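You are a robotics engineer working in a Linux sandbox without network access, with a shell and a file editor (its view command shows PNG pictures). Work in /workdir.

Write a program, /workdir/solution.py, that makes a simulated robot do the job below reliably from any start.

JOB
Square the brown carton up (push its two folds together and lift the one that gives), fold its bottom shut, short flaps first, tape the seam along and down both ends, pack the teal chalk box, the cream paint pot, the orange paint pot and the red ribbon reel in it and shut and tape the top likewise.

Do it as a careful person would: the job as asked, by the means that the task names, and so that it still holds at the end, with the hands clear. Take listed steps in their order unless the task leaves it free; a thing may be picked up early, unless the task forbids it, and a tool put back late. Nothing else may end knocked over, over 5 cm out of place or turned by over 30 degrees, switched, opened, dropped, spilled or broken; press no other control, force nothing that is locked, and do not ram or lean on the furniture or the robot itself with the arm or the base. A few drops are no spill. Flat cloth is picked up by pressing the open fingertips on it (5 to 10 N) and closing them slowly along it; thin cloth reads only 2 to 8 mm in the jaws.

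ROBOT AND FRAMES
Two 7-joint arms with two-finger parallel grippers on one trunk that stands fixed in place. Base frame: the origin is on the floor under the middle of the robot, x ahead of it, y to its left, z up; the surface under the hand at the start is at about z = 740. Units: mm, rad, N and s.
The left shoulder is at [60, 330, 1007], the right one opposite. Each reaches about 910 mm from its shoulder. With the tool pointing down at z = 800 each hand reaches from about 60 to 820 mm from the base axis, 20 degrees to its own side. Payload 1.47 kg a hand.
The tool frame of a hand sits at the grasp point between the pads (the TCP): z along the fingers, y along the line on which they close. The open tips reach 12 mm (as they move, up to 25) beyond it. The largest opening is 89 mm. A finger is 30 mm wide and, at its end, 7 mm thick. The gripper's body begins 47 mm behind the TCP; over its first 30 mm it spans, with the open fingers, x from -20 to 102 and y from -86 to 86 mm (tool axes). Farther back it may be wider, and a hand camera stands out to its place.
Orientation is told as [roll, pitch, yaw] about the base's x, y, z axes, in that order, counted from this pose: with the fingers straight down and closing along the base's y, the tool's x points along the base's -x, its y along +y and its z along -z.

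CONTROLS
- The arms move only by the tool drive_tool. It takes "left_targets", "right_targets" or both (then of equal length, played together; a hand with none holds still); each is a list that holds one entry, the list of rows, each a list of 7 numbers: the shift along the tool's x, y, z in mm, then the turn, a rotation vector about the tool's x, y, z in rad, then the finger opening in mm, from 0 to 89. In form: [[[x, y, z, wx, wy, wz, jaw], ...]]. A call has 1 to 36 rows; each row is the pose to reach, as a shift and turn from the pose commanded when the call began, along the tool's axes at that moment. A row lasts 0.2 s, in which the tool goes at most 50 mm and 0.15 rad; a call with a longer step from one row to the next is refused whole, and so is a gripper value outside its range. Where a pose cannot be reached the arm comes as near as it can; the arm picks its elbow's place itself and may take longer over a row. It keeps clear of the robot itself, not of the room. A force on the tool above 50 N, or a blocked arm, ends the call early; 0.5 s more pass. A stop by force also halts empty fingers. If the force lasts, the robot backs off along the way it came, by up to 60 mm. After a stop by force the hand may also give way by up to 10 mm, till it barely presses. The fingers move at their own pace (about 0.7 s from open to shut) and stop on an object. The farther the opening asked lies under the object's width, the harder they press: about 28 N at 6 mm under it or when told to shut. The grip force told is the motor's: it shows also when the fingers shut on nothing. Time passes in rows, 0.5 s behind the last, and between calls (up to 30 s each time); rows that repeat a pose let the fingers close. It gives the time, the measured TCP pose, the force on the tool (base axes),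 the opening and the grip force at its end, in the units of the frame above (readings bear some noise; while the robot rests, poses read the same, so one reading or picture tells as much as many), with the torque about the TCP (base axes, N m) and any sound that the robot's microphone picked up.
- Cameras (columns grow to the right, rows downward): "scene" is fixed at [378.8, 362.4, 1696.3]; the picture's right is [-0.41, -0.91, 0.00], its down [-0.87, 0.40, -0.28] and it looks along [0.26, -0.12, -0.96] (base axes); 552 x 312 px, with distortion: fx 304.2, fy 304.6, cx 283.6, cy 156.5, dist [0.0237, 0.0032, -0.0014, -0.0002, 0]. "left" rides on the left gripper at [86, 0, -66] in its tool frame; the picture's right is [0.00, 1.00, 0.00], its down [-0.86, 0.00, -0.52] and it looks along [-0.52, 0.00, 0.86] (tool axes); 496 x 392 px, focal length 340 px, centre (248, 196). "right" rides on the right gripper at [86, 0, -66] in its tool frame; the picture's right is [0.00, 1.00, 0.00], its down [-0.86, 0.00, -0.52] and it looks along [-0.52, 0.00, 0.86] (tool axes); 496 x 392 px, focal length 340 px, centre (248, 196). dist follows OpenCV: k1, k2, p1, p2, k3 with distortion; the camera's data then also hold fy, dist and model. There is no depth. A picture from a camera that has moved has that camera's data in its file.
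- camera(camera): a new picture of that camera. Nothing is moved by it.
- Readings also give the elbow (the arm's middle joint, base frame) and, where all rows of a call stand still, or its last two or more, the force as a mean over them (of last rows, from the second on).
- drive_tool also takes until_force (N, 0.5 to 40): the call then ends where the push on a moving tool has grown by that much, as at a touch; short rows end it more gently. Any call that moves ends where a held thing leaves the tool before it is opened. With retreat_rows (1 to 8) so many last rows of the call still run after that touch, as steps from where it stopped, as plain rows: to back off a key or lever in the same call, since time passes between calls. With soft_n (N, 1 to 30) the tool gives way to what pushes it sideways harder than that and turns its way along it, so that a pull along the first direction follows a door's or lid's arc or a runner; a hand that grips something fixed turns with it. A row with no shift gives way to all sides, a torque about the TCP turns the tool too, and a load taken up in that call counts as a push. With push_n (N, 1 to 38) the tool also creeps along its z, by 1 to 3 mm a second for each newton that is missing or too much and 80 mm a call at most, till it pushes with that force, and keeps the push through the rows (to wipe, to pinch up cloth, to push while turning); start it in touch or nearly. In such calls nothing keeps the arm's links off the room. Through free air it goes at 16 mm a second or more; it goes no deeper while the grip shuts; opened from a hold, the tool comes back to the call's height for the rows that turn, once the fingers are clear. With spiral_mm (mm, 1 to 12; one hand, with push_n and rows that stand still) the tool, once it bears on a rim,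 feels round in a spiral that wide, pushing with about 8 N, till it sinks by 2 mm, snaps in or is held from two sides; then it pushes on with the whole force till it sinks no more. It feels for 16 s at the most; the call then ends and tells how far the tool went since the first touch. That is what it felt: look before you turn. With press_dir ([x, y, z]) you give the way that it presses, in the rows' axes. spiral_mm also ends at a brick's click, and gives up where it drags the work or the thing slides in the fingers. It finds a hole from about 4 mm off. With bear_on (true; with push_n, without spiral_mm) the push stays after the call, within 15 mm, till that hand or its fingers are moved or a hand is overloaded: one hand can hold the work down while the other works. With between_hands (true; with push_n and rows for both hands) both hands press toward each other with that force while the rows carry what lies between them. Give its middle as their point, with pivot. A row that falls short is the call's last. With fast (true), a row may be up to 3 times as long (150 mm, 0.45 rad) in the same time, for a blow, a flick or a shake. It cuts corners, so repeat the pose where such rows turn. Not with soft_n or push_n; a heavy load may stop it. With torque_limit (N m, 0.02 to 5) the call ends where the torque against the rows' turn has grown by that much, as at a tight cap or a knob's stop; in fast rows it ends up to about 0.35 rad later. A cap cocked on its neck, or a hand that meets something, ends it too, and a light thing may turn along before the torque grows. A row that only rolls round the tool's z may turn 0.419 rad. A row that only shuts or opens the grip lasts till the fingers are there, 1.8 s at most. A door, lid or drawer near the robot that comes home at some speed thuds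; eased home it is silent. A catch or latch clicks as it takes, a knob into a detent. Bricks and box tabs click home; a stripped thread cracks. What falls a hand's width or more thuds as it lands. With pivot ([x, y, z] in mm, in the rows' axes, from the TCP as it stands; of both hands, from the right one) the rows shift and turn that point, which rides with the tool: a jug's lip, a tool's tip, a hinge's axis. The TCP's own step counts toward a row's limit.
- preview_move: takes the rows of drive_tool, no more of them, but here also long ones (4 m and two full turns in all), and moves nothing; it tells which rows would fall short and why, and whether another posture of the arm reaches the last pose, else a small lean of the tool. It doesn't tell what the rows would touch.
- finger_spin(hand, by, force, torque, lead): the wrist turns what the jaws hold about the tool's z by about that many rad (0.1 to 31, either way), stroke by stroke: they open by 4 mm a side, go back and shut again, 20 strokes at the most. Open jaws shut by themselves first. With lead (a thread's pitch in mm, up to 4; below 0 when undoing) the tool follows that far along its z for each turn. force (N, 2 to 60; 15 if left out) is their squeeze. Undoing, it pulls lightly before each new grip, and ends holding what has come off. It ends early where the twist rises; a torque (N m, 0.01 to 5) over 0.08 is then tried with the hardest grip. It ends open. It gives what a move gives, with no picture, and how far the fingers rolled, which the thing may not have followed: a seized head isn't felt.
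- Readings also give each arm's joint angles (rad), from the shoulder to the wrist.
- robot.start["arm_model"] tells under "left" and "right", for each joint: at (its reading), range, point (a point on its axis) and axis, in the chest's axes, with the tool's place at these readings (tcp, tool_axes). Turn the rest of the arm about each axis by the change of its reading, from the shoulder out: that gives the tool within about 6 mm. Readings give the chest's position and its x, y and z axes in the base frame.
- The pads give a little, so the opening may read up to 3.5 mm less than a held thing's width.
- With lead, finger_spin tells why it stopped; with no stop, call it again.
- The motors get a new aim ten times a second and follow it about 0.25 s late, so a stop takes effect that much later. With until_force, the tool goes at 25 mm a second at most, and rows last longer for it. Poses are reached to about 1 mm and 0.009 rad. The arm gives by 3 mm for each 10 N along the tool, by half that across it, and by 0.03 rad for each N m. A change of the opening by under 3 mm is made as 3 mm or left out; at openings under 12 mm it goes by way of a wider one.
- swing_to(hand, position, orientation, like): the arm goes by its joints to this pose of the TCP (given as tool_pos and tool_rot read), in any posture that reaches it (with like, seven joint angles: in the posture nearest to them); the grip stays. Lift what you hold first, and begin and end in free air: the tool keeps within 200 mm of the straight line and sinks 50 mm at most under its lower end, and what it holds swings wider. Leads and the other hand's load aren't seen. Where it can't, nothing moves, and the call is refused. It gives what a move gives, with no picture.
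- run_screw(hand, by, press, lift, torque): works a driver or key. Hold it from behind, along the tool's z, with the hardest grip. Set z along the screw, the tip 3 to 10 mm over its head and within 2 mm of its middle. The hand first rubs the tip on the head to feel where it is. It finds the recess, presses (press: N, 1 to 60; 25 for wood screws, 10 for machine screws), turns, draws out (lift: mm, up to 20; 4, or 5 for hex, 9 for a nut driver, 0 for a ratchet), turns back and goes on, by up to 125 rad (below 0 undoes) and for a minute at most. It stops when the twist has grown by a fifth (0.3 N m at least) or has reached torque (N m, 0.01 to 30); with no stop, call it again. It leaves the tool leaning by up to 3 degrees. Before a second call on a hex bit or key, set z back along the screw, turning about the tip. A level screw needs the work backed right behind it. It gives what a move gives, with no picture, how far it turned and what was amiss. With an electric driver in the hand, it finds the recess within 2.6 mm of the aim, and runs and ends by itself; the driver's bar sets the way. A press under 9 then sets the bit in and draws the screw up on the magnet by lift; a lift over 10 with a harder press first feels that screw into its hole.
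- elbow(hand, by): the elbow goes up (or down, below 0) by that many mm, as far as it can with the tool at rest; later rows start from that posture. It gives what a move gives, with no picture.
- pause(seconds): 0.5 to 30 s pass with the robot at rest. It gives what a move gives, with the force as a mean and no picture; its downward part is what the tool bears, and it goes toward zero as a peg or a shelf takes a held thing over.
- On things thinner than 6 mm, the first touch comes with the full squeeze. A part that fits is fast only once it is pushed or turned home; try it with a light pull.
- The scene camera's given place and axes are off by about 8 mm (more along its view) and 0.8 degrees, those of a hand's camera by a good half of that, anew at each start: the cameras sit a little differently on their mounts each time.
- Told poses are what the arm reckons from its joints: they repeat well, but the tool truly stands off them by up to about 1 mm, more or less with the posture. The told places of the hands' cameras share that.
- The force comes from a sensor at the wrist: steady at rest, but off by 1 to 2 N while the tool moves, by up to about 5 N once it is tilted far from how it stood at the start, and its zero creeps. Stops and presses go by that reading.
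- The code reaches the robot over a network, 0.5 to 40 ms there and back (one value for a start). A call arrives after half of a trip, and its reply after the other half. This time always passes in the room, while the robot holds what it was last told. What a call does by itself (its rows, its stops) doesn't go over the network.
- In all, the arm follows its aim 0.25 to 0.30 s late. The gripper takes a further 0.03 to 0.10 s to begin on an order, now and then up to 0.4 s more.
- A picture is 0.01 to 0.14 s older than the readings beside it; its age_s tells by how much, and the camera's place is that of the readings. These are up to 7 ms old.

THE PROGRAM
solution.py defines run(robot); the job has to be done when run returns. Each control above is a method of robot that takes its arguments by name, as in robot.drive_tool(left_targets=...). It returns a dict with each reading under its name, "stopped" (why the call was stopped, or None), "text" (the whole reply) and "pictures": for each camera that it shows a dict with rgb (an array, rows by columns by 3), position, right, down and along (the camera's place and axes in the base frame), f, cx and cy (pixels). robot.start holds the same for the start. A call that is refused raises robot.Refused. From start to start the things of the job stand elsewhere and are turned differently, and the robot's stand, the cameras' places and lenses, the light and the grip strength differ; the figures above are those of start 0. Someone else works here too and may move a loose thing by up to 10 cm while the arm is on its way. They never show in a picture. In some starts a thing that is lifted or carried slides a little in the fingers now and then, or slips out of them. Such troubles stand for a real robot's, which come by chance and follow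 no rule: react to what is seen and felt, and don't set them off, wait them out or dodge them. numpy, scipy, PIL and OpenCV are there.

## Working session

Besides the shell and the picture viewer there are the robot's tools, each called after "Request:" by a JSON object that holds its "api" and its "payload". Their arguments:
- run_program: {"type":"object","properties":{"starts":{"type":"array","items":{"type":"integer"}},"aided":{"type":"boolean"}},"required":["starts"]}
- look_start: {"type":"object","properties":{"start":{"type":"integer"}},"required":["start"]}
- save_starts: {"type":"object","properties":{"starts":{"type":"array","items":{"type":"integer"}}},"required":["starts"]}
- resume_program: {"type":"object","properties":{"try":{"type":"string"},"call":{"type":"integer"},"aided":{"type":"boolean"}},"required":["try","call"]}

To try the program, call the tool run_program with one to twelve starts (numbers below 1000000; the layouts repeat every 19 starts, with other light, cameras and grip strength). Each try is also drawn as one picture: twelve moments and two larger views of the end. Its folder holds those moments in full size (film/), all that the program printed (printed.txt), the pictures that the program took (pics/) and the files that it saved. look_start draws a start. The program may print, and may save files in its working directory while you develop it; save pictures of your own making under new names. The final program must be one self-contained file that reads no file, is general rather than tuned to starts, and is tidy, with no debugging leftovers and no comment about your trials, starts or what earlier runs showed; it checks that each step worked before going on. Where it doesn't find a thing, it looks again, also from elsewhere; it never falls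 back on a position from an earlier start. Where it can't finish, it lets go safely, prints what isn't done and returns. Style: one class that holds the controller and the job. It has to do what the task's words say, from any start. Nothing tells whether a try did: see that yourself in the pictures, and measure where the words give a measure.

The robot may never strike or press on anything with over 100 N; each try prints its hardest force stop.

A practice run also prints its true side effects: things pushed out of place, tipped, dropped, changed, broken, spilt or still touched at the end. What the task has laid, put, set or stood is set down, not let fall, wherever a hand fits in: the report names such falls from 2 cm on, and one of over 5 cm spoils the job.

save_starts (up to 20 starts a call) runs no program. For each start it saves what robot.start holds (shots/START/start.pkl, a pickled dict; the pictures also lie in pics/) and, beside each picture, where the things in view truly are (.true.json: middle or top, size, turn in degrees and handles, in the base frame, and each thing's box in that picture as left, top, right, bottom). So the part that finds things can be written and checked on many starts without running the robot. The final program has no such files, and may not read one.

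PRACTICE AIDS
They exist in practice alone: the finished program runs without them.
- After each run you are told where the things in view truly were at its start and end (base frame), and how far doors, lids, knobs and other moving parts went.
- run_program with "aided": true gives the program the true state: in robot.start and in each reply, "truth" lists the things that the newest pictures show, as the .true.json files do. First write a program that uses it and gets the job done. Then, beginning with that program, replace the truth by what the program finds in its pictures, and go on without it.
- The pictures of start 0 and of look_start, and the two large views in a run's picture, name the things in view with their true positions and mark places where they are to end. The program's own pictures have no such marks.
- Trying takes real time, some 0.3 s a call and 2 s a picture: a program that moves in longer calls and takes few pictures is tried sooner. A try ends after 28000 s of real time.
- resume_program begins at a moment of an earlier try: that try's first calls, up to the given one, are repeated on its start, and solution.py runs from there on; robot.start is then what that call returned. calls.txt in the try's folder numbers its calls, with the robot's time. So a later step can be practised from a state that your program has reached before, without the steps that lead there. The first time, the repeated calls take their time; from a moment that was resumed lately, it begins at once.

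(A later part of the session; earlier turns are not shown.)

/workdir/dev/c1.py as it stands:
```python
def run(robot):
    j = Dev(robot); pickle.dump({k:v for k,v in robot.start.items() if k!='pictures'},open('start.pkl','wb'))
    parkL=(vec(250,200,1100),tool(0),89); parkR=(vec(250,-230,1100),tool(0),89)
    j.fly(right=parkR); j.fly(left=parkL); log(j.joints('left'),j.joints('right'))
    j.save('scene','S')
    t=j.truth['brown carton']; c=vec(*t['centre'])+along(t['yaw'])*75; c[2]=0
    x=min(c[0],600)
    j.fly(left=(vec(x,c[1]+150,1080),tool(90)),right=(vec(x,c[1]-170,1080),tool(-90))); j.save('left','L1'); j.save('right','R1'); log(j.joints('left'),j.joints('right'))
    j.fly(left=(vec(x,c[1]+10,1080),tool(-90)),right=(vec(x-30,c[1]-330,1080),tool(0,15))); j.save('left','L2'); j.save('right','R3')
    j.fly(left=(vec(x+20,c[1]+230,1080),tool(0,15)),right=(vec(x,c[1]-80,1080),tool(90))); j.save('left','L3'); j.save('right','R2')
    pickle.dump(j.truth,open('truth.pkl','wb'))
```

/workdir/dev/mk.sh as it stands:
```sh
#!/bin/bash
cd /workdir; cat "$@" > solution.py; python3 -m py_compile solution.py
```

View /workdir/pics/m.png

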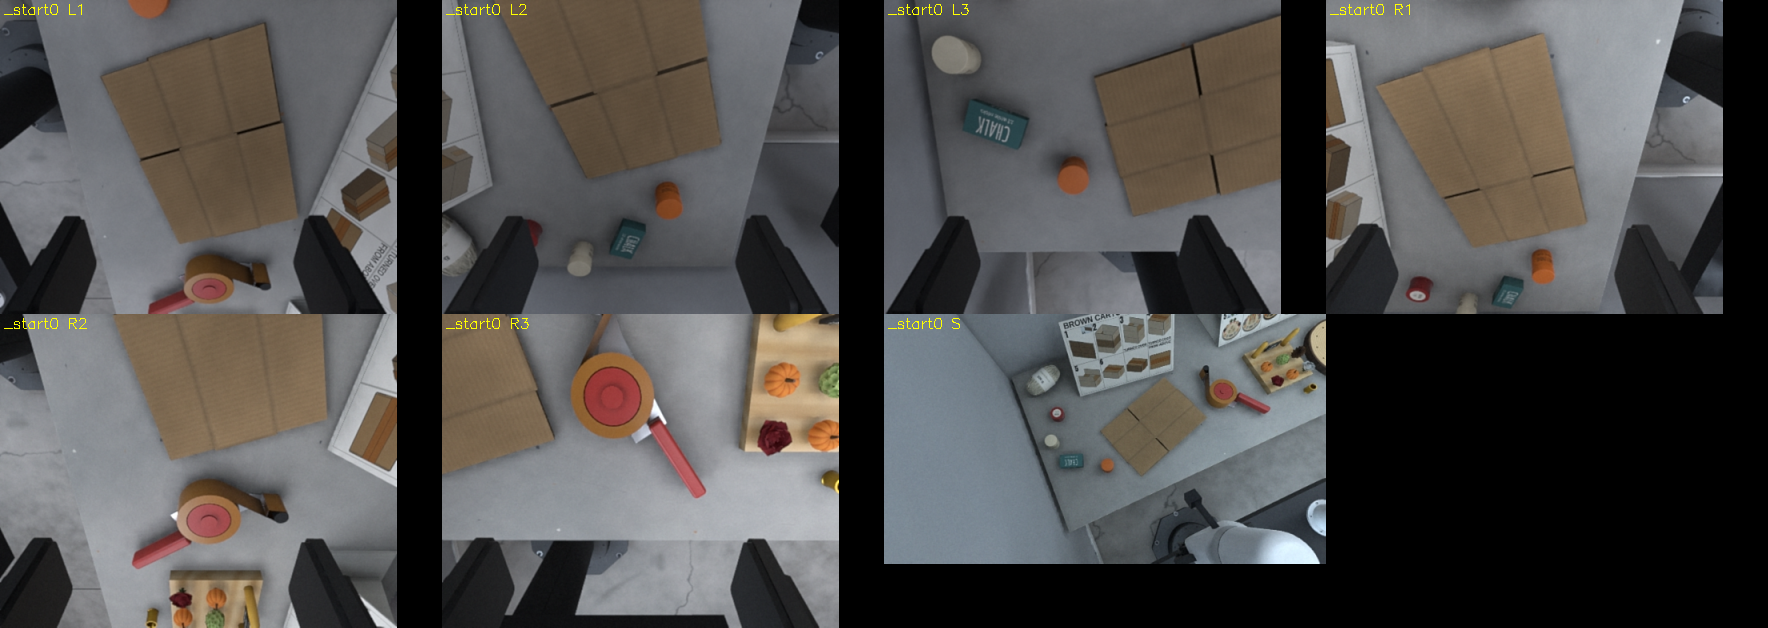

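Request:
{"api": "run_program", "payload": {"starts": [1,2,3,4,5,6,7,8,9], "aided": true}}

```text
start 1: the program ran to its end; ended at 29 s after 12 calls; force stops 0; side effects: none; picture: runs/048_start1/film.png
truly, at the start (base frame, mm): brown carton middle [499.0, 70.0, 742.0], turned -95.0 degrees; teal chalk box middle [579.0, 355.0, 752.0], turned 55.0 degrees; brown carton inside top [457.0, 73.0, 819.0], turned -95.0 degrees; cream paint pot middle [490.0, 285.0, 767.0], turned 79.0 degrees; orange paint pot middle [388.0, 333.0, 767.0], turned 154.0 degrees; red ribbon reel middle [592.0, 251.0, 755.0], turned 109.0 degrees; brown carton back wall middle [487.0, -80.0, 751.0], turned to 178.0 degrees (shut 90.0, open 0.0); brown carton back bottom flap middle [401.0, -73.0, 751.0], turned to 0.0 degrees (shut 90.0, open 0.0); brown carton back top flap middle [573.0, -87.0, 751.0], turned to 0.0 degrees (shut 90.0, open 0.0); brown carton front bottom flap middle [413.0, 76.0, 742.0], turned to -0.0 degrees (shut 90.0, open 0.0); brown carton left wall middle [502.0, 105.0, 748.0], turned to 2.0 degrees (shut 90.0, open 0.0); brown carton left bottom flap middle [420.0, 111.0, 748.0], turned to 0.0 degrees (shut 90.0, open 0.0); brown carton front top flap middle [585.0, 63.0, 742.0], turned to -0.0 degrees (shut 90.0, open 0.0); red tape gun middle [459.0, -300.0, 769.0], turned 14.0 degrees; brown carton left top flap middle [584.0, 98.0, 748.0], turned to 0.0 degrees (shut 90.0, open 0.0); carton leaflet middle [784.0, 4.0, 873.0], turned -85.0 degrees
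truly, at the end (base frame, mm): brown carton middle [499.0, 70.0, 742.0], turned -95.0 degrees; teal chalk box middle [579.0, 355.0, 752.0], turned 55.0 degrees; brown carton inside top [457.0, 73.0, 819.0], turned -95.0 degrees; cream paint pot middle [490.0, 285.0, 767.0], turned 79.0 degrees; orange paint pot middle [388.0, 333.0, 767.0], turned 154.0 degrees; red ribbon reel middle [592.0, 251.0, 755.0], turned 109.0 degrees; brown carton back wall middle [487.0, -80.0, 751.0], turned to 178.0 degrees (shut 90.0, open 0.0); brown carton back top flap middle [573.0, -87.0, 751.0], turned to 0.0 degrees (shut 90.0, open 0.0); brown carton back bottom flap middle [401.0, -73.0, 751.0], turned to 0.0 degrees (shut 90.0, open 0.0); brown carton left wall middle [502.0, 105.0, 748.0], turned to 2.0 degrees (shut 90.0, open 0.0); brown carton left top flap middle [584.0, 98.0, 748.0], turned to 0.0 degrees (shut 90.0, open 0.0); brown carton left bottom flap middle [420.0, 111.0, 748.0], turned to 0.0 degrees (shut 90.0, open 0.0); red tape gun middle [459.0, -300.0, 769.0], turned 14.0 degrees; brown carton front top flap middle [585.0, 63.0, 742.0], turned to -0.0 degrees (shut 90.0, open 0.0); brown carton front bottom flap middle [413.0, 76.0, 742.0], turned to -0.0 degrees (shut 90.0, open 0.0); carton leaflet middle [784.0, 4.0, 873.0], turned -85.0 degrees
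truly, parts that move: brown carton back wall turns from 90 (shut) to 0 (open) degrees: 178 at the start, 178 to 178 on the way, 178 at the end; brown carton back bottom flap turns from 90 (shut) to 0 (open) degrees: 0 at the start, 0 to 0 on the way, 0 at the end; brown carton back top flap turns from 90 (shut) to 0 (open) degrees: 0 at the start, 0 to 0 on the way, 0 at the end; brown carton front bottom flap turns from 90 (shut) to 0 (open) degrees: -0 at the start, -0 to -0 on the way, -0 at the end; brown carton left wall turns from 90 (shut) to 0 (open) degrees: 2 at the start, 2 to 2 on the way, 2 at the end; brown carton left bottom flap turns from 90 (shut) to 0 (open) degrees: 0 at the start, 0 to 0 on the way, 0 at the end; brown carton front top flap turns from 90 (shut) to 0 (open) degrees: -0 at the start, -0 to -0 on the way, -0 at the end; brown carton left top flap turns from 90 (shut) to 0 (open) degrees: 0 at the start, 0 to 0 on the way, 0 at the end

start 2: the program ran to its end; ended at 28 s after 12 calls; force stops 0; side effects: none; picture: runs/048_start2/film.png
truly, at the start (base frame, mm): brown carton middle [534.0, 191.0, 742.0], turned -115.0 degrees; teal chalk box middle [580.0, 453.0, 752.0], turned 9.0 degrees; brown carton inside top [496.0, 209.0, 818.0], turned -115.0 degrees; cream paint pot middle [467.0, 432.0, 767.0], turned 45.0 degrees; orange paint pot middle [436.0, 521.0, 767.0], turned -61.0 degrees; red ribbon reel middle [688.0, 488.0, 755.0], turned 72.0 degrees; brown carton back wall middle [471.0, 55.0, 751.0], turned to 178.0 degrees (shut 90.0, open 0.0); brown carton back bottom flap middle [393.0, 91.0, 751.0], turned to 0.0 degrees (shut 90.0, open 0.0); brown carton right bottom flap middle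 [382.0, 57.0, 744.0], turned to -0.0 degrees (shut 90.0, open 0.0); brown carton back top flap middle [550.0, 19.0, 751.0], turned to 0.0 degrees (shut 90.0, open 0.0); brown carton front bottom flap middle [455.0, 227.0, 742.0], turned to 0.0 degrees (shut 90.0, open 0.0); brown carton left wall middle [548.0, 223.0, 748.0], turned to 2.0 degrees (shut 90.0, open 0.0); brown carton front top flap middle [612.0, 155.0, 742.0], turned to 0.0 degrees (shut 90.0, open 0.0); brown carton left bottom flap middle [474.0, 258.0, 748.0], turned to 0.0 degrees (shut 90.0, open 0.0); brown carton left top flap middle [623.0, 189.0, 748.0], turned to 0.0 degrees (shut 90.0, open 0.0); red tape gun middle [497.0, -228.0, 769.0], turned 13.0 degrees
truly, at the end (base frame, mm): brown carton middle [534.0, 191.0, 742.0], turned -115.0 degrees; teal chalk box middle [580.0, 453.0, 752.0], turned 9.0 degrees; brown carton inside top [496.0, 209.0, 818.0], turned -115.0 degrees; cream paint pot middle [467.0, 432.0, 767.0], turned 45.0 degrees; orange paint pot middle [436.0, 521.0, 767.0], turned -61.0 degrees; red ribbon reel middle [688.0, 488.0, 755.0], turned 72.0 degrees; brown carton back wall middle [471.0, 55.0, 751.0], turned to 178.0 degrees (shut 90.0, open 0.0); brown carton back top flap middle [550.0, 19.0, 751.0], turned to 0.0 degrees (shut 90.0, open 0.0); brown carton left bottom flap middle [474.0, 258.0, 748.0], turned to 0.0 degrees (shut 90.0, open 0.0); brown carton back bottom flap middle [393.0, 91.0, 751.0], turned to 0.0 degrees (shut 90.0, open 0.0); brown carton left wall middle [548.0, 223.0, 748.0], turned to 2.0 degrees (shut 90.0, open 0.0); brown carton front bottom flap middle [455.0, 227.0, 742.0], turned to 0.0 degrees (shut 90.0, open 0.0);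 brown carton front top flap middle [612.0, 155.0, 742.0], turned to 0.0 degrees (shut 90.0, open 0.0); brown carton left top flap middle [623.0, 189.0, 748.0], turned to 0.0 degrees (shut 90.0, open 0.0); carton leaflet middle [820.0, 85.0, 873.0], turned -78.0 degrees; red tape gun middle [497.0, -228.0, 769.0], turned 13.0 degrees
truly, parts that move: brown carton back wall turns from 90 (shut) to 0 (open) degrees: 178 at the start, 178 to 178 on the way, 178 at the end; brown carton back bottom flap turns from 90 (shut) to 0 (open) degrees: 0 at the start, 0 to 0 on the way, 0 at the end; brown carton right bottom flap turns from 90 (shut) to 0 (open) degrees: -0 at the start, -0 to -0 on the way, -0 at the end; brown carton back top flap turns from 90 (shut) to 0 (open) degrees: 0 at the start, 0 to 0 on the way, 0 at the end; brown carton front bottom flap turns from 90 (shut) to 0 (open) degrees: 0 at the start, 0 to 0 on the way, 0 at the end; brown carton left wall turns from 90 (shut) to 0 (open) degrees: 2 at the start, 2 to 2 on the way, 2 at the end; brown carton front top flap turns from 90 (shut) to 0 (open) degrees: 0 at the start, 0 to 0 on the way, 0 at the end; brown carton left bottom flap turns from 90 (shut) to 0 (open) degrees: 0 at the start, 0 to 0 on the way, 0 at the end

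start 3: the program crashed; ended at 13 s after 3 calls; force stops 0; side effects: none; picture: runs/048_start3/film.png
truly, at the start (base frame, mm): teal chalk box middle [585.0, 427.0, 752.0], turned 61.0 degrees; brown carton inside top [568.0, 120.0, 819.0], turned -166.0 degrees; cream paint pot middle [346.0, 259.0, 767.0], turned 24.0 degrees; orange paint pot middle [693.0, 366.0, 767.0], turned 165.0 degrees; red ribbon reel middle [492.0, 366.0, 755.0], turned 3.0 degrees; brown carton back wall middle [433.0, 42.0, 751.0], turned to 178.0 degrees (shut 90.0, open 0.0); brown carton back top flap middle [454.0, -42.0, 751.0], turned to 0.0 degrees (shut 90.0, open 0.0); brown carton back bottom flap middle [411.0, 126.0, 751.0], turned to 0.0 degrees (shut 90.0, open 0.0); brown carton front top flap middle [599.0, -4.0, 742.0], turned to -0.0 degrees (shut 90.0, open 0.0); brown carton left wall middle [612.0, 88.0, 748.0], turned to 2.0 degrees (shut 90.0, open 0.0); brown carton left top flap middle [633.0, 8.0, 748.0], turned to 0.0 degrees (shut 90.0, open 0.0); brown carton front bottom flap middle [557.0, 163.0, 742.0], turned to -0.0 degrees (shut 90.0, open 0.0); brown carton left bottom flap middle [592.0, 168.0, 748.0], turned to 0.0 degrees (shut 90.0, open 0.0); red tape gun middle [519.0, -296.0, 769.0], turned 10.0 degrees; carton leaflet middle [824.0, 25.0, 873.0], turned -90.0 degrees
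truly, at the end (base frame, mm): teal chalk box middle [585.0, 427.0, 752.0], turned 61.0 degrees; brown carton inside top [568.0, 120.0, 819.0], turned -166.0 degrees; cream paint pot middle [346.0, 259.0, 767.0], turned 24.0 degrees; orange paint pot middle [693.0, 366.0, 767.0], turned 165.0 degrees; red ribbon reel middle [492.0, 366.0, 755.0], turned 3.0 degrees; brown carton back bottom flap middle [411.0, 126.0, 751.0], turned to 0.0 degrees (shut 90.0, open 0.0); brown carton back wall middle [433.0, 42.0, 751.0], turned to 178.0 degrees (shut 90.0, open 0.0); brown carton back top flap middle [454.0, -42.0, 751.0], turned to 0.0 degrees (shut 90.0, open 0.0); red tape gun middle [519.0, -296.0, 769.0], turned 10.0 degrees
truly, parts that move: brown carton back wall turns from 90 (shut) to 0 (open) degrees: 178 at the start, 178 to 178 on the way, 178 at the end; brown carton back top flap turns from 90 (shut) to 0 (open) degrees: 0 at the start, 0 to 0 on the way, 0 at the end; brown carton back bottom flap turns from 90 (shut) to 0 (open) degrees: 0 at the start, 0 to 0 on the way, 0 at the end; brown carton front top flap turns from 90 (shut) to 0 (open) degrees: -0 at the start, -0 to -0 on the way, -0 at the end; brown carton left wall turns from 90 (shut) to 0 (open) degrees: 2 at the start, 2 to 2 on the way, 2 at the end; brown carton left top flap turns from 90 (shut) to 0 (open) degrees: 0 at the start, 0 to 0 on the way, 0 at the end; brown carton front bottom flap turns from 90 (shut) to 0 (open) degrees: -0 at the start, -0 to -0 on the way, -0 at the end; brown carton left bottom flap turns from 90 (shut) to 0 (open) degrees: 0 at the start, 0 to 0 on the way, 0 at the end
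Traceback (most recent call last):
  File "solution.py", line 357, in run
    t=j.truth['brown carton']; c=vec(*t['centre'])+along(t['yaw'])*75; c[2]=0
      ~~~~~~~^^^^^^^^^^^^^^^^
KeyError: 'brown carton'

start 4: the program crashed; ended at 13 s after 3 calls; force stops 0; side effects: none; picture: runs/048_start4/film.png
truly, at the start (base frame, mm): teal chalk box middle [490.0, 272.0, 752.0], turned -6.0 degrees; brown carton inside top [462.0, 67.0, 819.0], turned -127.0 degrees; cream paint pot middle [356.0, 326.0, 767.0], turned -21.0 degrees; orange paint pot middle [438.0, 367.0, 767.0], turned -102.0 degrees; red ribbon reel middle [629.0, 275.0, 755.0], turned 124.0 degrees; brown carton back wall middle [406.0, -78.0, 751.0], turned to 178.0 degrees (shut 90.0, open 0.0); brown carton back top flap middle [474.0, -130.0, 751.0], turned to 0.0 degrees (shut 90.0, open 0.0); brown carton back bottom flap middle [337.0, -26.0, 751.0], turned to 0.0 degrees (shut 90.0, open 0.0); brown carton front top flap middle [565.0, -11.0, 742.0], turned to -0.0 degrees (shut 90.0, open 0.0); brown carton left wall middle [517.0, 70.0, 748.0], turned to 2.0 degrees (shut 90.0, open 0.0); brown carton left top flap middle [583.0, 20.0, 748.0], turned to 0.0 degrees (shut 90.0, open 0.0); brown carton front bottom flap middle [427.0, 94.0, 742.0], turned to -0.0 degrees (shut 90.0, open 0.0); brown carton left bottom flap middle [451.0, 119.0, 748.0], turned to 0.0 degrees (shut 90.0, open 0.0); red tape gun middle [536.0, -307.0, 769.0], turned 0.0 degrees; carton leaflet middle [845.0, 18.0, 873.0], turned -97.0 degrees
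truly, at the end (base frame, mm): teal chalk box middle [490.0, 272.0, 752.0], turned -6.0 degrees; brown carton inside top [462.0, 67.0, 819.0], turned -127.0 degrees; cream paint pot middle [356.0, 326.0, 767.0], turned -21.0 degrees; orange paint pot middle [438.0, 367.0, 767.0], turned -102.0 degrees; red ribbon reel middle [629.0, 275.0, 755.0], turned 124.0 degrees; brown carton right bottom flap middle [319.0, -56.0, 744.0], turned to -0.0 degrees (shut 90.0, open 0.0); brown carton back wall middle [406.0, -78.0, 751.0], turned to 178.0 degrees (shut 90.0, open 0.0); brown carton left bottom flap middle [451.0, 119.0, 748.0], turned to 0.0 degrees (shut 90.0, open 0.0); brown carton front bottom flap middle [427.0, 94.0, 742.0], turned to -0.0 degrees (shut 90.0, open 0.0); brown carton back bottom flap middle [337.0, -26.0, 751.0], turned to 0.0 degrees (shut 90.0, open 0.0); brown carton back top flap middle [474.0, -130.0, 751.0], turned to 0.0 degrees (shut 90.0, open 0.0)
truly, parts that move: brown carton back wall turns from 90 (shut) to 0 (open) degrees: 178 at the start, 178 to 178 on the way, 178 at the end; brown carton back top flap turns from 90 (shut) to 0 (open) degrees: 0 at the start, 0 to 0 on the way, 0 at the end; brown carton back bottom flap turns from 90 (shut) to 0 (open) degrees: 0 at the start, 0 to 0 on the way, 0 at the end; brown carton front top flap turns from 90 (shut) to 0 (open) degrees: -0 at the start, -0 to -0 on the way, -0 at the end; brown carton left wall turns from 90 (shut) to 0 (open) degrees: 2 at the start, 2 to 2 on the way, 2 at the end; brown carton left top flap turns from 90 (shut) to 0 (open) degrees: 0 at the start, 0 to 0 on the way, 0 at the end; brown carton front bottom flap turns from 90 (shut) to 0 (open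) degrees: -0 at the start, -0 to -0 on the way, -0 at the end; brown carton left bottom flap turns from 90 (shut) to 0 (open) degrees: 0 at the start, 0 to 0 on the way, 0 at the end
Traceback (most recent call last):
  File "solution.py", line 357, in run
    t=j.truth['brown carton']; c=vec(*t['centre'])+along(t['yaw'])*75; c[2]=0
      ~~~~~~~^^^^^^^^^^^^^^^^
KeyError: 'brown carton'

start 5: the program ran to its end; ended at 28 s after 12 calls; force stops 0; side effects: none; picture: runs/048_start5/film.png
truly, at the start (base frame, mm): brown carton middle [512.0, 180.0, 742.0], turned -85.0 degrees; teal chalk box middle [620.0, 452.0, 752.0], turned -66.0 degrees; brown carton inside top [470.0, 176.0, 818.0], turned -85.0 degrees; cream paint pot middle [602.0, 356.0, 767.0], turned -179.0 degrees; orange paint pot middle [526.0, 394.0, 767.0], turned 123.0 degrees; red ribbon reel middle [751.0, 452.0, 755.0], turned -144.0 degrees; brown carton back bottom flap middle [438.0, 23.0, 751.0], turned to 0.0 degrees (shut 90.0, open 0.0); brown carton back wall middle [524.0, 30.0, 751.0], turned to 178.0 degrees (shut 90.0, open 0.0); brown carton front bottom flap middle [426.0, 173.0, 742.0], turned to 0.0 degrees (shut 90.0, open 0.0); brown carton back top flap middle [610.0, 37.0, 751.0], turned to 0.0 degrees (shut 90.0, open 0.0); brown carton left bottom flap middle [427.0, 208.0, 748.0], turned to 0.0 degrees (shut 90.0, open 0.0); brown carton left wall middle [509.0, 215.0, 748.0], turned to 2.0 degrees (shut 90.0, open 0.0); brown carton front top flap middle [598.0, 186.0, 742.0], turned to 0.0 degrees (shut 90.0, open 0.0); brown carton left top flap middle [591.0, 221.0, 748.0], turned to 0.0 degrees (shut 90.0, open 0.0); red tape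 gun middle [582.0, -225.0, 769.0], turned 19.0 degrees
truly, at the end (base frame, mm): brown carton middle [512.0, 180.0, 742.0], turned -85.0 degrees; teal chalk box middle [620.0, 452.0, 752.0], turned -66.0 degrees; brown carton inside top [470.0, 176.0, 818.0], turned -85.0 degrees; cream paint pot middle [602.0, 356.0, 767.0], turned -179.0 degrees; orange paint pot middle [526.0, 394.0, 767.0], turned 123.0 degrees; brown carton back wall middle [524.0, 30.0, 751.0], turned to 178.0 degrees (shut 90.0, open 0.0); brown carton back bottom flap middle [438.0, 23.0, 751.0], turned to 0.0 degrees (shut 90.0, open 0.0); brown carton back top flap middle [610.0, 37.0, 751.0], turned to 0.0 degrees (shut 90.0, open 0.0); brown carton left wall middle [509.0, 215.0, 748.0], turned to 2.0 degrees (shut 90.0, open 0.0); brown carton left top flap middle [591.0, 221.0, 748.0], turned to 0.0 degrees (shut 90.0, open 0.0); brown carton left bottom flap middle [427.0, 208.0, 748.0], turned to 0.0 degrees (shut 90.0, open 0.0); brown carton front top flap middle [598.0, 186.0, 742.0], turned to 0.0 degrees (shut 90.0, open 0.0); brown carton front bottom flap middle [426.0, 173.0, 742.0], turned to 0.0 degrees (shut 90.0, open 0.0); red tape gun middle [582.0, -225.0, 769.0], turned 19.0 degrees
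truly, parts that move: brown carton back bottom flap turns from 90 (shut) to 0 (open) degrees: 0 at the start, 0 to 0 on the way, 0 at the end; brown carton back wall turns from 90 (shut) to 0 (open) degrees: 178 at the start, 178 to 178 on the way, 178 at the end; brown carton front bottom flap turns from 90 (shut) to 0 (open) degrees: 0 at the start, 0 to 0 on the way, 0 at the end; brown carton back top flap turns from 90 (shut) to 0 (open) degrees: 0 at the start, 0 to 0 on the way, 0 at the end; brown carton left bottom flap turns from 90 (shut) to 0 (open) degrees: 0 at the start, 0 to 0 on the way, 0 at the end; brown carton left wall turns from 90 (shut) to 0 (open) degrees: 2 at the start, 2 to 2 on the way, 2 at the end; brown carton front top flap turns from 90 (shut) to 0 (open) degrees: 0 at the start, 0 to 0 on the way, 0 at the end; brown carton left top flap turns from 90 (shut) to 0 (open) degrees: 0 at the start, 0 to 0 on the way, 0 at the end

start 6: the program ran to its end; ended at 28 s after 12 calls; force stops 0; side effects: none; picture: runs/048_start6/film.png
truly, at the start (base frame, mm): brown carton middle [580.0, 205.0, 742.0], turned -93.0 degrees; teal chalk box middle [624.0, 497.0, 752.0], turned -98.0 degrees; brown carton inside top [538.0, 207.0, 818.0], turned -93.0 degrees; cream paint pot middle [508.0, 376.0, 767.0], turned -168.0 degrees; orange paint pot middle [625.0, 383.0, 767.0], turned 107.0 degrees; red ribbon reel middle [731.0, 390.0, 755.0], turned -39.0 degrees; brown carton back bottom flap middle [485.0, 60.0, 751.0], turned to 0.0 degrees (shut 90.0, open 0.0); brown carton back wall middle [571.0, 55.0, 751.0], turned to 178.0 degrees (shut 90.0, open 0.0); red tape gun middle [581.0, -146.0, 769.0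], turned 7.0 degrees; brown carton back top flap middle [658.0, 50.0, 751.0], turned to 0.0 degrees (shut 90.0, open 0.0); brown carton front bottom flap middle [494.0, 209.0, 742.0], turned to 0.0 degrees (shut 90.0, open 0.0); brown carton left bottom flap middle [499.0, 244.0, 748.0], turned to 0.0 degrees (shut 90.0, open 0.0); brown carton left wall middle [582.0, 240.0, 748.0], turned to 2.0 degrees (shut 90.0, open 0.0); brown carton front top flap middle [666.0, 200.0, 742.0], turned to 0.0 degrees (shut 90.0, open 0.0)
truly, at the end (base frame, mm): brown carton middle [580.0, 205.0, 742.0], turned -93.0 degrees; teal chalk box middle [624.0, 497.0, 752.0], turned -98.0 degrees; brown carton inside top [538.0, 207.0, 818.0], turned -93.0 degrees; cream paint pot middle [508.0, 376.0, 767.0], turned -168.0 degrees; orange paint pot middle [625.0, 383.0, 767.0], turned 107.0 degrees; red ribbon reel middle [731.0, 390.0, 755.0], turned -39.0 degrees; brown carton back wall middle [571.0, 55.0, 751.0], turned to 178.0 degrees (shut 90.0, open 0.0); brown carton back top flap middle [658.0, 50.0, 751.0], turned to 0.0 degrees (shut 90.0, open 0.0); brown carton back bottom flap middle [485.0, 60.0, 751.0], turned to 0.0 degrees (shut 90.0, open 0.0); brown carton left wall middle [582.0, 240.0, 748.0], turned to 2.0 degrees (shut 90.0, open 0.0); brown carton left top flap middle [664.0, 235.0, 748.0], turned to 0.0 degrees (shut 90.0, open 0.0); brown carton left bottom flap middle [499.0, 244.0, 748.0], turned to 0.0 degrees (shut 90.0, open 0.0); red tape gun middle [581.0, -146.0, 769.0], turned 7.0 degrees; brown carton front top flap middle [666.0, 200.0, 742.0], turned to 0.0 degrees (shut 90.0, open 0.0); brown carton front bottom flap middle [494.0, 209.0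, 742.0], turned to 0.0 degrees (shut 90.0, open 0.0); carton leaflet middle [884.0, 112.0, 873.0], turned -92.0 degrees
truly, parts that move: brown carton back bottom flap turns from 90 (shut) to 0 (open) degrees: 0 at the start, 0 to 0 on the way, 0 at the end; brown carton back wall turns from 90 (shut) to 0 (open) degrees: 178 at the start, 178 to 178 on the way, 178 at the end; brown carton back top flap turns from 90 (shut) to 0 (open) degrees: 0 at the start, 0 to 0 on the way, 0 at the end; brown carton front bottom flap turns from 90 (shut) to 0 (open) degrees: 0 at the start, 0 to 0 on the way, 0 at the end; brown carton left bottom flap turns from 90 (shut) to 0 (open) degrees: 0 at the start, 0 to 0 on the way, 0 at the end; brown carton left wall turns from 90 (shut) to 0 (open) degrees: 2 at the start, 2 to 2 on the way, 2 at the end; brown carton front top flap turns from 90 (shut) to 0 (open) degrees: 0 at the start, 0 to 0 on the way, 0 at the end; brown carton left top flap turns from 90 (shut) to 0 (open) degrees: 0 at the start, 0 to 0 on the way, 0 at the end

start 7: the program ran to its end; ended at 28 s after 12 calls; force stops 0; side effects: none; picture: runs/048_start7/film.png
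truly, at the start (base frame, mm): brown carton middle [597.0, 123.0, 742.0], turned -65.0 degrees; teal chalk box middle [709.0, 372.0, 752.0], turned 17.0 degrees; brown carton inside top [558.0, 106.0, 818.0], turned -65.0 degrees; cream paint pot middle [572.0, 372.0, 767.0], turned 65.0 degrees; orange paint pot middle [621.0, 454.0, 767.0], turned 97.0 degrees; red ribbon reel middle [763.0, 468.0, 755.0], turned -59.0 degrees; brown carton front bottom flap middle [518.0, 87.0, 742.0], turned to 0.0 degrees (shut 90.0, open 0.0); brown carton left bottom flap middle [507.0, 121.0, 748.0], turned to 0.0 degrees (shut 90.0, open 0.0); brown carton back bottom flap middle [581.0, -49.0, 751.0], turned to 0.0 degrees (shut 90.0, open 0.0); brown carton left wall middle [582.0, 155.0, 748.0], turned to 2.0 degrees (shut 90.0, open 0.0); brown carton back wall middle [659.0, -13.0, 751.0], turned to 178.0 degrees (shut 90.0, open 0.0); brown carton left top flap middle [657.0, 190.0, 748.0], turned to 0.0 degrees (shut 90.0, open 0.0); brown carton front top flap middle [675.0, 159.0, 742.0], turned to 0.0 degrees (shut 90.0, open 0.0); brown carton back top flap middle [738.0, 23.0, 751.0], turned to 0.0 degrees (shut 90.0, open 0.0)
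truly, at the end (base frame, mm): teal chalk box middle [709.0, 372.0, 752.0], turned 17.0 degrees; brown carton inside top [558.0, 106.0, 818.0], turned -65.0 degrees; cream paint pot middle [572.0, 372.0, 767.0], turned 65.0 degrees; orange paint pot middle [621.0, 454.0, 767.0], turned 97.0 degrees; red ribbon reel middle [763.0, 468.0, 755.0], turned -59.0 degrees; brown carton back bottom flap middle [581.0, -49.0, 751.0], turned to 0.0 degrees (shut 90.0, open 0.0); brown carton back wall middle [659.0, -13.0, 751.0], turned to 178.0 degrees (shut 90.0, open 0.0); brown carton left top flap middle [657.0, 190.0, 748.0], turned to 0.0 degrees (shut 90.0, open 0.0); brown carton back top flap middle [738.0, 23.0, 751.0], turned to 0.0 degrees (shut 90.0, open 0.0); brown carton left wall middle [582.0, 155.0, 748.0], turned to 2.0 degrees (shut 90.0, open 0.0); brown carton front bottom flap middle [518.0, 87.0, 742.0], turned to 0.0 degrees (shut 90.0, open 0.0); brown carton front top flap middle [675.0, 159.0, 742.0], turned to 0.0 degrees (shut 90.0, open 0.0); brown carton left bottom flap middle [507.0, 121.0, 748.0], turned to 0.0 degrees (shut 90.0, open 0.0); red tape gun middle [712.0, -234.0, 769.0], turned 5.0 degrees
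truly, parts that move: brown carton front bottom flap turns from 90 (shut) to 0 (open) degrees: 0 at the start, 0 to 0 on the way, 0 at the end; brown carton left bottom flap turns from 90 (shut) to 0 (open) degrees: 0 at the start, 0 to 0 on the way, 0 at the end; brown carton back bottom flap turns from 90 (shut) to 0 (open) degrees: 0 at the start, 0 to 0 on the way, 0 at the end; brown carton left wall turns from 90 (shut) to 0 (open) degrees: 2 at the start, 2 to 2 on the way, 2 at the end; brown carton back wall turns from 90 (shut) to 0 (open) degrees: 178 at the start, 178 to 178 on the way, 178 at the end; brown carton left top flap turns from 90 (shut) to 0 (open) degrees: 0 at the start, 0 to 0 on the way, 0 at the end; brown carton front top flap turns from 90 (shut) to 0 (open) degrees: 0 at the start, 0 to 0 on the way, 0 at the end; brown carton back top flap turns from 90 (shut) to 0 (open) degrees: 0 at the start, 0 to 0 on the way, 0 at the end

start 8: the program ran to its end; ended at 30 s after 12 calls; force stops 0; side effects: none; picture: runs/048_start8/film.png
truly, at the start (base frame, mm): brown carton middle [588.0, 56.0, 742.0], turned -110.0 degrees; teal chalk box middle [679.0, 376.0, 752.0], turned 40.0 degrees; brown carton inside top [548.0, 71.0, 818.0], turned -110.0 degrees; cream paint pot middle [463.0, 251.0, 767.0], turned -128.0 degrees; orange paint pot middle [546.0, 353.0, 767.0], turned -134.0 degrees; red ribbon reel middle [670.0, 224.0, 755.0], turned -6.0 degrees; brown carton back bottom flap middle [454.0, -54.0, 751.0], turned to 0.0 degrees (shut 90.0, open 0.0); brown carton back wall middle [535.0, -84.0, 751.0], turned to 178.0 degrees (shut 90.0, open 0.0); brown carton front bottom flap middle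 [507.0, 87.0, 742.0], turned to 0.0 degrees (shut 90.0, open 0.0); brown carton back top flap middle [616.0, -114.0, 751.0], turned to 0.0 degrees (shut 90.0, open 0.0); brown carton left bottom flap middle [523.0, 118.0, 748.0], turned to 0.0 degrees (shut 90.0, open 0.0); brown carton left wall middle [600.0, 89.0, 748.0], turned to 2.0 degrees (shut 90.0, open 0.0); brown carton front top flap middle [669.0, 26.0, 742.0], turned to 0.0 degrees (shut 90.0, open 0.0); brown carton left top flap middle [677.0, 60.0, 748.0], turned to 0.0 degrees (shut 90.0, open 0.0); red tape gun middle [700.0, -286.0, 769.0], turned 2.0 degrees
truly, at the end (base frame, mm): brown carton middle [588.0, 56.0, 742.0], turned -110.0 degrees; teal chalk box middle [679.0, 376.0, 752.0], turned 40.0 degrees; brown carton inside top [548.0, 71.0, 818.0], turned -110.0 degrees; cream paint pot middle [463.0, 251.0, 767.0], turned -128.0 degrees; orange paint pot middle [546.0, 353.0, 767.0], turned -134.0 degrees; red ribbon reel middle [670.0, 224.0, 755.0], turned -6.0 degrees; brown carton back wall middle [535.0, -84.0, 751.0], turned to 178.0 degrees (shut 90.0, open 0.0); brown carton back top flap middle [616.0, -114.0, 751.0], turned to 0.0 degrees (shut 90.0, open 0.0); brown carton back bottom flap middle [454.0, -54.0, 751.0], turned to 0.0 degrees (shut 90.0, open 0.0); brown carton left bottom flap middle [523.0, 118.0, 748.0], turned to 0.0 degrees (shut 90.0, open 0.0); brown carton left wall middle [600.0, 89.0, 748.0], turned to 2.0 degrees (shut 90.0, open 0.0); brown carton front bottom flap middle [507.0, 87.0, 742.0], turned to 0.0 degrees (shut 90.0, open 0.0); brown carton front top flap middle [669.0, 26.0, 742.0], turned to 0.0 degrees (shut 90.0, open 0.0); brown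 carton left top flap middle [677.0, 60.0, 748.0], turned to 0.0 degrees (shut 90.0, open 0.0); red tape gun middle [700.0, -286.0, 769.0], turned 2.0 degrees; carton leaflet middle [911.0, 17.0, 873.0], turned -94.0 degrees
truly, parts that move: brown carton back bottom flap turns from 90 (shut) to 0 (open) degrees: 0 at the start, 0 to 0 on the way, 0 at the end; brown carton back wall turns from 90 (shut) to 0 (open) degrees: 178 at the start, 178 to 178 on the way, 178 at the end; brown carton front bottom flap turns from 90 (shut) to 0 (open) degrees: 0 at the start, 0 to 0 on the way, 0 at the end; brown carton back top flap turns from 90 (shut) to 0 (open) degrees: 0 at the start, 0 to 0 on the way, 0 at the end; brown carton left bottom flap turns from 90 (shut) to 0 (open) degrees: 0 at the start, 0 to 0 on the way, 0 at the end; brown carton left wall turns from 90 (shut) to 0 (open) degrees: 2 at the start, 2 to 2 on the way, 2 at the end; brown carton front top flap turns from 90 (shut) to 0 (open) degrees: 0 at the start, 0 to 0 on the way, 0 at the end; brown carton left top flap turns from 90 (shut) to 0 (open) degrees: 0 at the start, 0 to 0 on the way, 0 at the end

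start 9: the program ran to its end; ended at 28 s after 12 calls; force stops 0; side effects: none; picture: runs/048_start9/film.png
truly, at the start (base frame, mm): brown carton middle [517.0, 126.0, 742.0], turned -73.0 degrees; teal chalk box middle [580.0, 365.0, 752.0], turned -41.0 degrees; brown carton inside top [476.0, 114.0, 818.0], turned -73.0 degrees; cream paint pot middle [493.0, 488.0, 767.0], turned 61.0 degrees; orange paint pot middle [457.0, 347.0, 767.0], turned 48.0 degrees; red ribbon reel middle [688.0, 369.0, 755.0], turned 82.0 degrees; brown carton back bottom flap middle [477.0, -42.0, 751.0], turned to 0.0 degrees (shut 90.0, open 0.0); brown carton front bottom flap middle [434.0, 102.0, 742.0], turned to 0.0 degrees (shut 90.0, open 0.0); brown carton back wall middle [560.0, -17.0, 751.0], turned to 178.0 degrees (shut 90.0, open 0.0); brown carton left bottom flap middle [428.0, 136.0, 748.0], turned to 0.0 degrees (shut 90.0, open 0.0); brown carton left wall middle [507.0, 160.0, 748.0], turned to 2.0 degrees (shut 90.0, open 0.0); brown carton back top flap middle [642.0, 7.0, 751.0], turned to 0.0 degrees (shut 90.0, open 0.0); red tape gun middle [582.0, -243.0, 769.0], turned 8.0 degrees; brown carton front top flap middle [599.0, 151.0, 742.0], turned to 0.0 degrees (shut 90.0, open 0.0); brown carton left top flap middle [586.0, 183.0, 748.0], turned to 0.0 degrees (shut 90.0, open 0.0)
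truly, at the end (base frame, mm): brown carton middle [517.0, 126.0, 742.0], turned -73.0 degrees; teal chalk box middle [580.0, 365.0, 752.0], turned -41.0 degrees; brown carton inside top [476.0, 114.0, 818.0], turned -73.0 degrees; cream paint pot middle [493.0, 488.0, 767.0], turned 61.0 degrees; orange paint pot middle [457.0, 347.0, 767.0], turned 48.0 degrees; red ribbon reel middle [688.0, 369.0, 755.0], turned 82.0 degrees; brown carton back wall middle [560.0, -17.0, 751.0], turned to 178.0 degrees (shut 90.0, open 0.0); brown carton back bottom flap middle [477.0, -42.0, 751.0], turned to 0.0 degrees (shut 90.0, open 0.0); brown carton back top flap middle [642.0, 7.0, 751.0], turned to 0.0 degrees (shut 90.0, open 0.0); brown carton left top flap middle [586.0, 183.0, 748.0], turned to 0.0 degrees (shut 90.0, open 0.0); brown carton left wall middle [507.0, 160.0, 748.0], turned to 2.0 degrees (shut 90.0, open 0.0); brown carton front top flap middle [599.0, 151.0, 742.0], turned to 0.0 degrees (shut 90.0, open 0.0); brown carton front bottom flap middle [434.0, 102.0, 742.0], turned to 0.0 degrees (shut 90.0, open 0.0); red tape gun middle [582.0, -243.0, 769.0], turned 8.0 degrees; brown carton left bottom flap middle [428.0, 136.0, 748.0], turned to 0.0 degrees (shut 90.0, open 0.0); carton leaflet middle [846.0, 78.0, 873.0], turned -82.0 degrees
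truly, parts that move: brown carton back bottom flap turns from 90 (shut) to 0 (open) degrees: 0 at the start, 0 to 0 on the way, 0 at the end; brown carton front bottom flap turns from 90 (shut) to 0 (open) degrees: 0 at the start, 0 to 0 on the way, 0 at the end; brown carton back wall turns from 90 (shut) to 0 (open) degrees: 178 at the start, 178 to 178 on the way, 178 at the end; brown carton left bottom flap turns from 90 (shut) to 0 (open) degrees: 0 at the start, 0 to 0 on the way, 0 at the end; brown carton left wall turns from 90 (shut) to 0 (open) degrees: 2 at the start, 2 to 2 on the way, 2 at the end; brown carton back top flap turns from 90 (shut) to 0 (open) degrees: 0 at the start, 0 to 0 on the way, 0 at the end; brown carton front top flap turns from 90 (shut) to 0 (open) degrees: 0 at the start, 0 to 0 on the way, 0 at the end; brown carton left top flap turns from 90 (shut) to 0 (open) degrees: 0 at the start, 0 to 0 on the way, 0 at the end
```

```bash
cd /workdir; sed -i "s|t=j.truth\['brown carton'\]; c=vec(\*t\['centre'\])+along(t\['yaw'\])\*75|t=j.truth['brown carton inside']; c=vec(*t['top'])+along(t['yaw'])*75+along(t['yaw']+90)*42|" dev/c1.py; grep inside dev/c1.py; dev/mk.sh src/a_head.py src/b_motion.py dev/hook.py dev/c1.py
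```

```text
    t=j.truth['brown carton inside']; c=vec(*t['top'])+along(t['yaw'])*75+along(t['yaw']+90)*42; c[2]=0
```

Request:
{"api": "run_program", "payload": {"starts": [3,4,10,11,12,13,14,15,16,17,18], "aided": true}}

```text
start 3: the program ran to its end; ended at 28 s after 12 calls; force stops 0; side effects: none; picture: runs/049_start3/film.png
truly, at the start (base frame, mm): teal chalk box middle [585.0, 427.0, 752.0], turned 61.0 degrees; brown carton inside top [568.0, 120.0, 819.0], turned -166.0 degrees; cream paint pot middle [346.0, 259.0, 767.0], turned 24.0 degrees; orange paint pot middle [693.0, 366.0, 767.0], turned 165.0 degrees; red ribbon reel middle [492.0, 366.0, 755.0], turned 3.0 degrees; brown carton back wall middle [433.0, 42.0, 751.0], turned to 178.0 degrees (shut 90.0, open 0.0); brown carton back top flap middle [454.0, -42.0, 751.0], turned to 0.0 degrees (shut 90.0, open 0.0); brown carton back bottom flap middle [411.0, 126.0, 751.0], turned to 0.0 degrees (shut 90.0, open 0.0); brown carton front top flap middle [599.0, -4.0, 742.0], turned to -0.0 degrees (shut 90.0, open 0.0); brown carton left wall middle [612.0, 88.0, 748.0], turned to 2.0 degrees (shut 90.0, open 0.0); brown carton left top flap middle [633.0, 8.0, 748.0], turned to 0.0 degrees (shut 90.0, open 0.0); brown carton front bottom flap middle [557.0, 163.0, 742.0], turned to -0.0 degrees (shut 90.0, open 0.0); brown carton left bottom flap middle [592.0, 168.0, 748.0], turned to 0.0 degrees (shut 90.0, open 0.0); red tape gun middle [519.0, -296.0, 769.0], turned 10.0 degrees; carton leaflet middle [824.0, 25.0, 873.0], turned -90.0 degrees
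truly, at the end (base frame, mm): brown carton middle [578.0, 79.0, 742.0], turned -166.0 degrees; teal chalk box middle [585.0, 427.0, 752.0], turned 61.0 degrees; brown carton inside top [568.0, 120.0, 819.0], turned -166.0 degrees; cream paint pot middle [346.0, 259.0, 767.0], turned 24.0 degrees; orange paint pot middle [693.0, 366.0, 767.0], turned 165.0 degrees; red ribbon reel middle [492.0, 366.0, 755.0], turned 3.0 degrees; brown carton back top flap middle [454.0, -42.0, 751.0], turned to 0.0 degrees (shut 90.0, open 0.0); brown carton back wall middle [433.0, 42.0, 751.0], turned to 178.0 degrees (shut 90.0, open 0.0); brown carton front top flap middle [599.0, -4.0, 742.0], turned to -0.0 degrees (shut 90.0, open 0.0); brown carton left top flap middle [633.0, 8.0, 748.0], turned to 0.0 degrees (shut 90.0, open 0.0); brown carton left bottom flap middle [592.0, 168.0, 748.0], turned to 0.0 degrees (shut 90.0, open 0.0); brown carton front bottom flap middle [557.0, 163.0, 742.0], turned to -0.0 degrees (shut 90.0, open 0.0); brown carton left wall middle [612.0, 88.0, 748.0], turned to 2.0 degrees (shut 90.0, open 0.0); brown carton back bottom flap middle [411.0, 126.0, 751.0], turned to 0.0 degrees (shut 90.0, open 0.0); carton leaflet middle [824.0, 25.0, 873.0], turned -90.0 degrees; red tape gun middle [519.0, -296.0, 769.0], turned 10.0 degrees
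truly, parts that move: brown carton back wall turns from 90 (shut) to 0 (open) degrees: 178 at the start, 178 to 178 on the way, 178 at the end; brown carton back top flap turns from 90 (shut) to 0 (open) degrees: 0 at the start, 0 to 0 on the way, 0 at the end; brown carton back bottom flap turns from 90 (shut) to 0 (open) degrees: 0 at the start, 0 to 0 on the way, 0 at the end; brown carton front top flap turns from 90 (shut) to 0 (open) degrees: -0 at the start, -0 to -0 on the way, -0 at the end; brown carton left wall turns from 90 (shut) to 0 (open) degrees: 2 at the start, 2 to 2 on the way, 2 at the end; brown carton left top flap turns from 90 (shut) to 0 (open) degrees: 0 at the start, 0 to 0 on the way, 0 at the end; brown carton front bottom flap turns from 90 (shut) to 0 (open) degrees: -0 at the start, -0 to -0 on the way, -0 at the end; brown carton left bottom flap turns from 90 (shut) to 0 (open) degrees: 0 at the start, 0 to 0 on the way, 0 at the end

start 4: the program ran to its end; ended at 28 s after 12 calls; force stops 0; side effects: none; picture: runs/049_start4/film.png
truly, at the start (base frame, mm): teal chalk box middle [490.0, 272.0, 752.0], turned -6.0 degrees; brown carton inside top [462.0, 67.0, 819.0], turned -127.0 degrees; cream paint pot middle [356.0, 326.0, 767.0], turned -21.0 degrees; orange paint pot middle [438.0, 367.0, 767.0], turned -102.0 degrees; red ribbon reel middle [629.0, 275.0, 755.0], turned 124.0 degrees; brown carton back wall middle [406.0, -78.0, 751.0], turned to 178.0 degrees (shut 90.0, open 0.0); brown carton back top flap middle [474.0, -130.0, 751.0], turned to 0.0 degrees (shut 90.0, open 0.0); brown carton back bottom flap middle [337.0, -26.0, 751.0], turned to 0.0 degrees (shut 90.0, open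 0.0); brown carton front top flap middle [565.0, -11.0, 742.0], turned to -0.0 degrees (shut 90.0, open 0.0); brown carton left wall middle [517.0, 70.0, 748.0], turned to 2.0 degrees (shut 90.0, open 0.0); brown carton left top flap middle [583.0, 20.0, 748.0], turned to 0.0 degrees (shut 90.0, open 0.0); brown carton front bottom flap middle [427.0, 94.0, 742.0], turned to -0.0 degrees (shut 90.0, open 0.0); brown carton left bottom flap middle [451.0, 119.0, 748.0], turned to 0.0 degrees (shut 90.0, open 0.0); red tape gun middle [536.0, -307.0, 769.0], turned 0.0 degrees; carton leaflet middle [845.0, 18.0, 873.0], turned -97.0 degrees
truly, at the end (base frame, mm): brown carton middle [496.0, 42.0, 742.0], turned -127.0 degrees; teal chalk box middle [490.0, 272.0, 752.0], turned -6.0 degrees; brown carton inside top [462.0, 67.0, 819.0], turned -127.0 degrees; cream paint pot middle [356.0, 326.0, 767.0], turned -21.0 degrees; orange paint pot middle [438.0, 367.0, 767.0], turned -102.0 degrees; red ribbon reel middle [629.0, 275.0, 755.0], turned 124.0 degrees; brown carton back top flap middle [474.0, -130.0, 751.0], turned to 0.0 degrees (shut 90.0, open 0.0); brown carton back wall middle [406.0, -78.0, 751.0], turned to 178.0 degrees (shut 90.0, open 0.0); brown carton left bottom flap middle [451.0, 119.0, 748.0], turned to 0.0 degrees (shut 90.0, open 0.0); brown carton back bottom flap middle [337.0, -26.0, 751.0], turned to 0.0 degrees (shut 90.0, open 0.0); brown carton front bottom flap middle [427.0, 94.0, 742.0], turned to -0.0 degrees (shut 90.0, open 0.0); brown carton left wall middle [517.0, 70.0, 748.0], turned to 2.0 degrees (shut 90.0, open 0.0); brown carton front top flap middle [565.0, -11.0, 742.0], turned to -0.0 degrees (shut 90.0, open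 0.0); brown carton left top flap middle [583.0, 20.0, 748.0], turned to 0.0 degrees (shut 90.0, open 0.0); red tape gun middle [536.0, -307.0, 769.0], turned 0.0 degrees
truly, parts that move: brown carton back wall turns from 90 (shut) to 0 (open) degrees: 178 at the start, 178 to 178 on the way, 178 at the end; brown carton back top flap turns from 90 (shut) to 0 (open) degrees: 0 at the start, 0 to 0 on the way, 0 at the end; brown carton back bottom flap turns from 90 (shut) to 0 (open) degrees: 0 at the start, 0 to 0 on the way, 0 at the end; brown carton front top flap turns from 90 (shut) to 0 (open) degrees: -0 at the start, -0 to -0 on the way, -0 at the end; brown carton left wall turns from 90 (shut) to 0 (open) degrees: 2 at the start, 2 to 2 on the way, 2 at the end; brown carton left top flap turns from 90 (shut) to 0 (open) degrees: 0 at the start, 0 to 0 on the way, 0 at the end; brown carton front bottom flap turns from 90 (shut) to 0 (open) degrees: -0 at the start, -0 to -0 on the way, -0 at the end; brown carton left bottom flap turns from 90 (shut) to 0 (open) degrees: 0 at the start, 0 to 0 on the way, 0 at the end

start 10: the program ran to its end; ended at 28 s after 12 calls; force stops 0; side effects: none; picture: runs/049_start10/film.png
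truly, at the start (base frame, mm): brown carton middle [479.0, 128.0, 742.0], turned -97.0 degrees; teal chalk box middle [601.0, 408.0, 752.0], turned -135.0 degrees; brown carton inside top [437.0, 133.0, 819.0], turned -97.0 degrees; cream paint pot middle [386.0, 293.0, 767.0], turned -86.0 degrees; orange paint pot middle [404.0, 437.0, 767.0], turned 79.0 degrees; red ribbon reel middle [544.0, 308.0, 755.0], turned -84.0 degrees; brown carton back top flap middle [546.0, -32.0, 751.0], turned to 0.0 degrees (shut 90.0, open 0.0); brown carton back wall middle [460.0, -21.0, 751.0], turned to 178.0 degrees (shut 90.0, open 0.0); brown carton front top flap middle [564.0, 117.0, 742.0], turned to -0.0 degrees (shut 90.0, open 0.0); brown carton back bottom flap middle [375.0, -11.0, 751.0], turned to 0.0 degrees (shut 90.0, open 0.0); brown carton left top flap middle [565.0, 152.0, 748.0], turned to 0.0 degrees (shut 90.0, open 0.0); brown carton left wall middle [483.0, 162.0, 748.0], turned to 2.0 degrees (shut 90.0, open 0.0); brown carton front bottom flap middle [393.0, 138.0, 742.0], turned to -0.0 degrees (shut 90.0, open 0.0); brown carton left bottom flap middle [401.0, 173.0, 748.0], turned to 0.0 degrees (shut 90.0, open 0.0); carton leaflet middle [808.0, 72.0, 873.0], turned -89.0 degrees; red tape gun middle [619.0, -222.0, 769.0], turned 1.0 degrees
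truly, at the end (base frame, mm): brown carton middle [479.0, 128.0, 742.0], turned -97.0 degrees; teal chalk box middle [601.0, 408.0, 752.0], turned -135.0 degrees; brown carton inside top [437.0, 133.0, 819.0], turned -97.0 degrees; cream paint pot middle [386.0, 293.0, 767.0], turned -86.0 degrees; orange paint pot middle [404.0, 437.0, 767.0], turned 79.0 degrees; red ribbon reel middle [544.0, 308.0, 755.0], turned -84.0 degrees; brown carton back wall middle [460.0, -21.0, 751.0], turned to 178.0 degrees (shut 90.0, open 0.0); brown carton back top flap middle [546.0, -32.0, 751.0], turned to 0.0 degrees (shut 90.0, open 0.0); brown carton back bottom flap middle [375.0, -11.0, 751.0], turned to 0.0 degrees (shut 90.0, open 0.0); brown carton left wall middle [483.0, 162.0, 748.0], turned to 2.0 degrees (shut 90.0, open 0.0); brown carton left bottom flap middle [401.0, 173.0, 748.0], turned to 0.0 degrees (shut 90.0, open 0.0); brown carton left top flap middle [565.0, 152.0, 748.0], turned to 0.0 degrees (shut 90.0, open 0.0); brown carton front top flap middle [564.0, 117.0, 742.0], turned to -0.0 degrees (shut 90.0, open 0.0); brown carton front bottom flap middle [393.0, 138.0, 742.0], turned to -0.0 degrees (shut 90.0, open 0.0); red tape gun middle [619.0, -222.0, 769.0], turned 1.0 degrees; carton leaflet middle [808.0, 72.0, 873.0], turned -89.0 degrees
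truly, parts that move: brown carton back top flap turns from 90 (shut) to 0 (open) degrees: 0 at the start, 0 to 0 on the way, 0 at the end; brown carton back wall turns from 90 (shut) to 0 (open) degrees: 178 at the start, 178 to 178 on the way, 178 at the end; brown carton front top flap turns from 90 (shut) to 0 (open) degrees: -0 at the start, -0 to -0 on the way, -0 at the end; brown carton back bottom flap turns from 90 (shut) to 0 (open) degrees: 0 at the start, 0 to 0 on the way, 0 at the end; brown carton left top flap turns from 90 (shut) to 0 (open) degrees: 0 at the start, 0 to 0 on the way, 0 at the end; brown carton left wall turns from 90 (shut) to 0 (open) degrees: 2 at the start, 2 to 2 on the way, 2 at the end; brown carton front bottom flap turns from 90 (shut) to 0 (open) degrees: -0 at the start, -0 to -0 on the way, -0 at the end; brown carton left bottom flap turns from 90 (shut) to 0 (open) degrees: 0 at the start, 0 to 0 on the way, 0 at the end

start 11: the program ran to its end; ended at 28 s after 12 calls; force stops 0; side effects: none; picture: runs/049_start11/film.png
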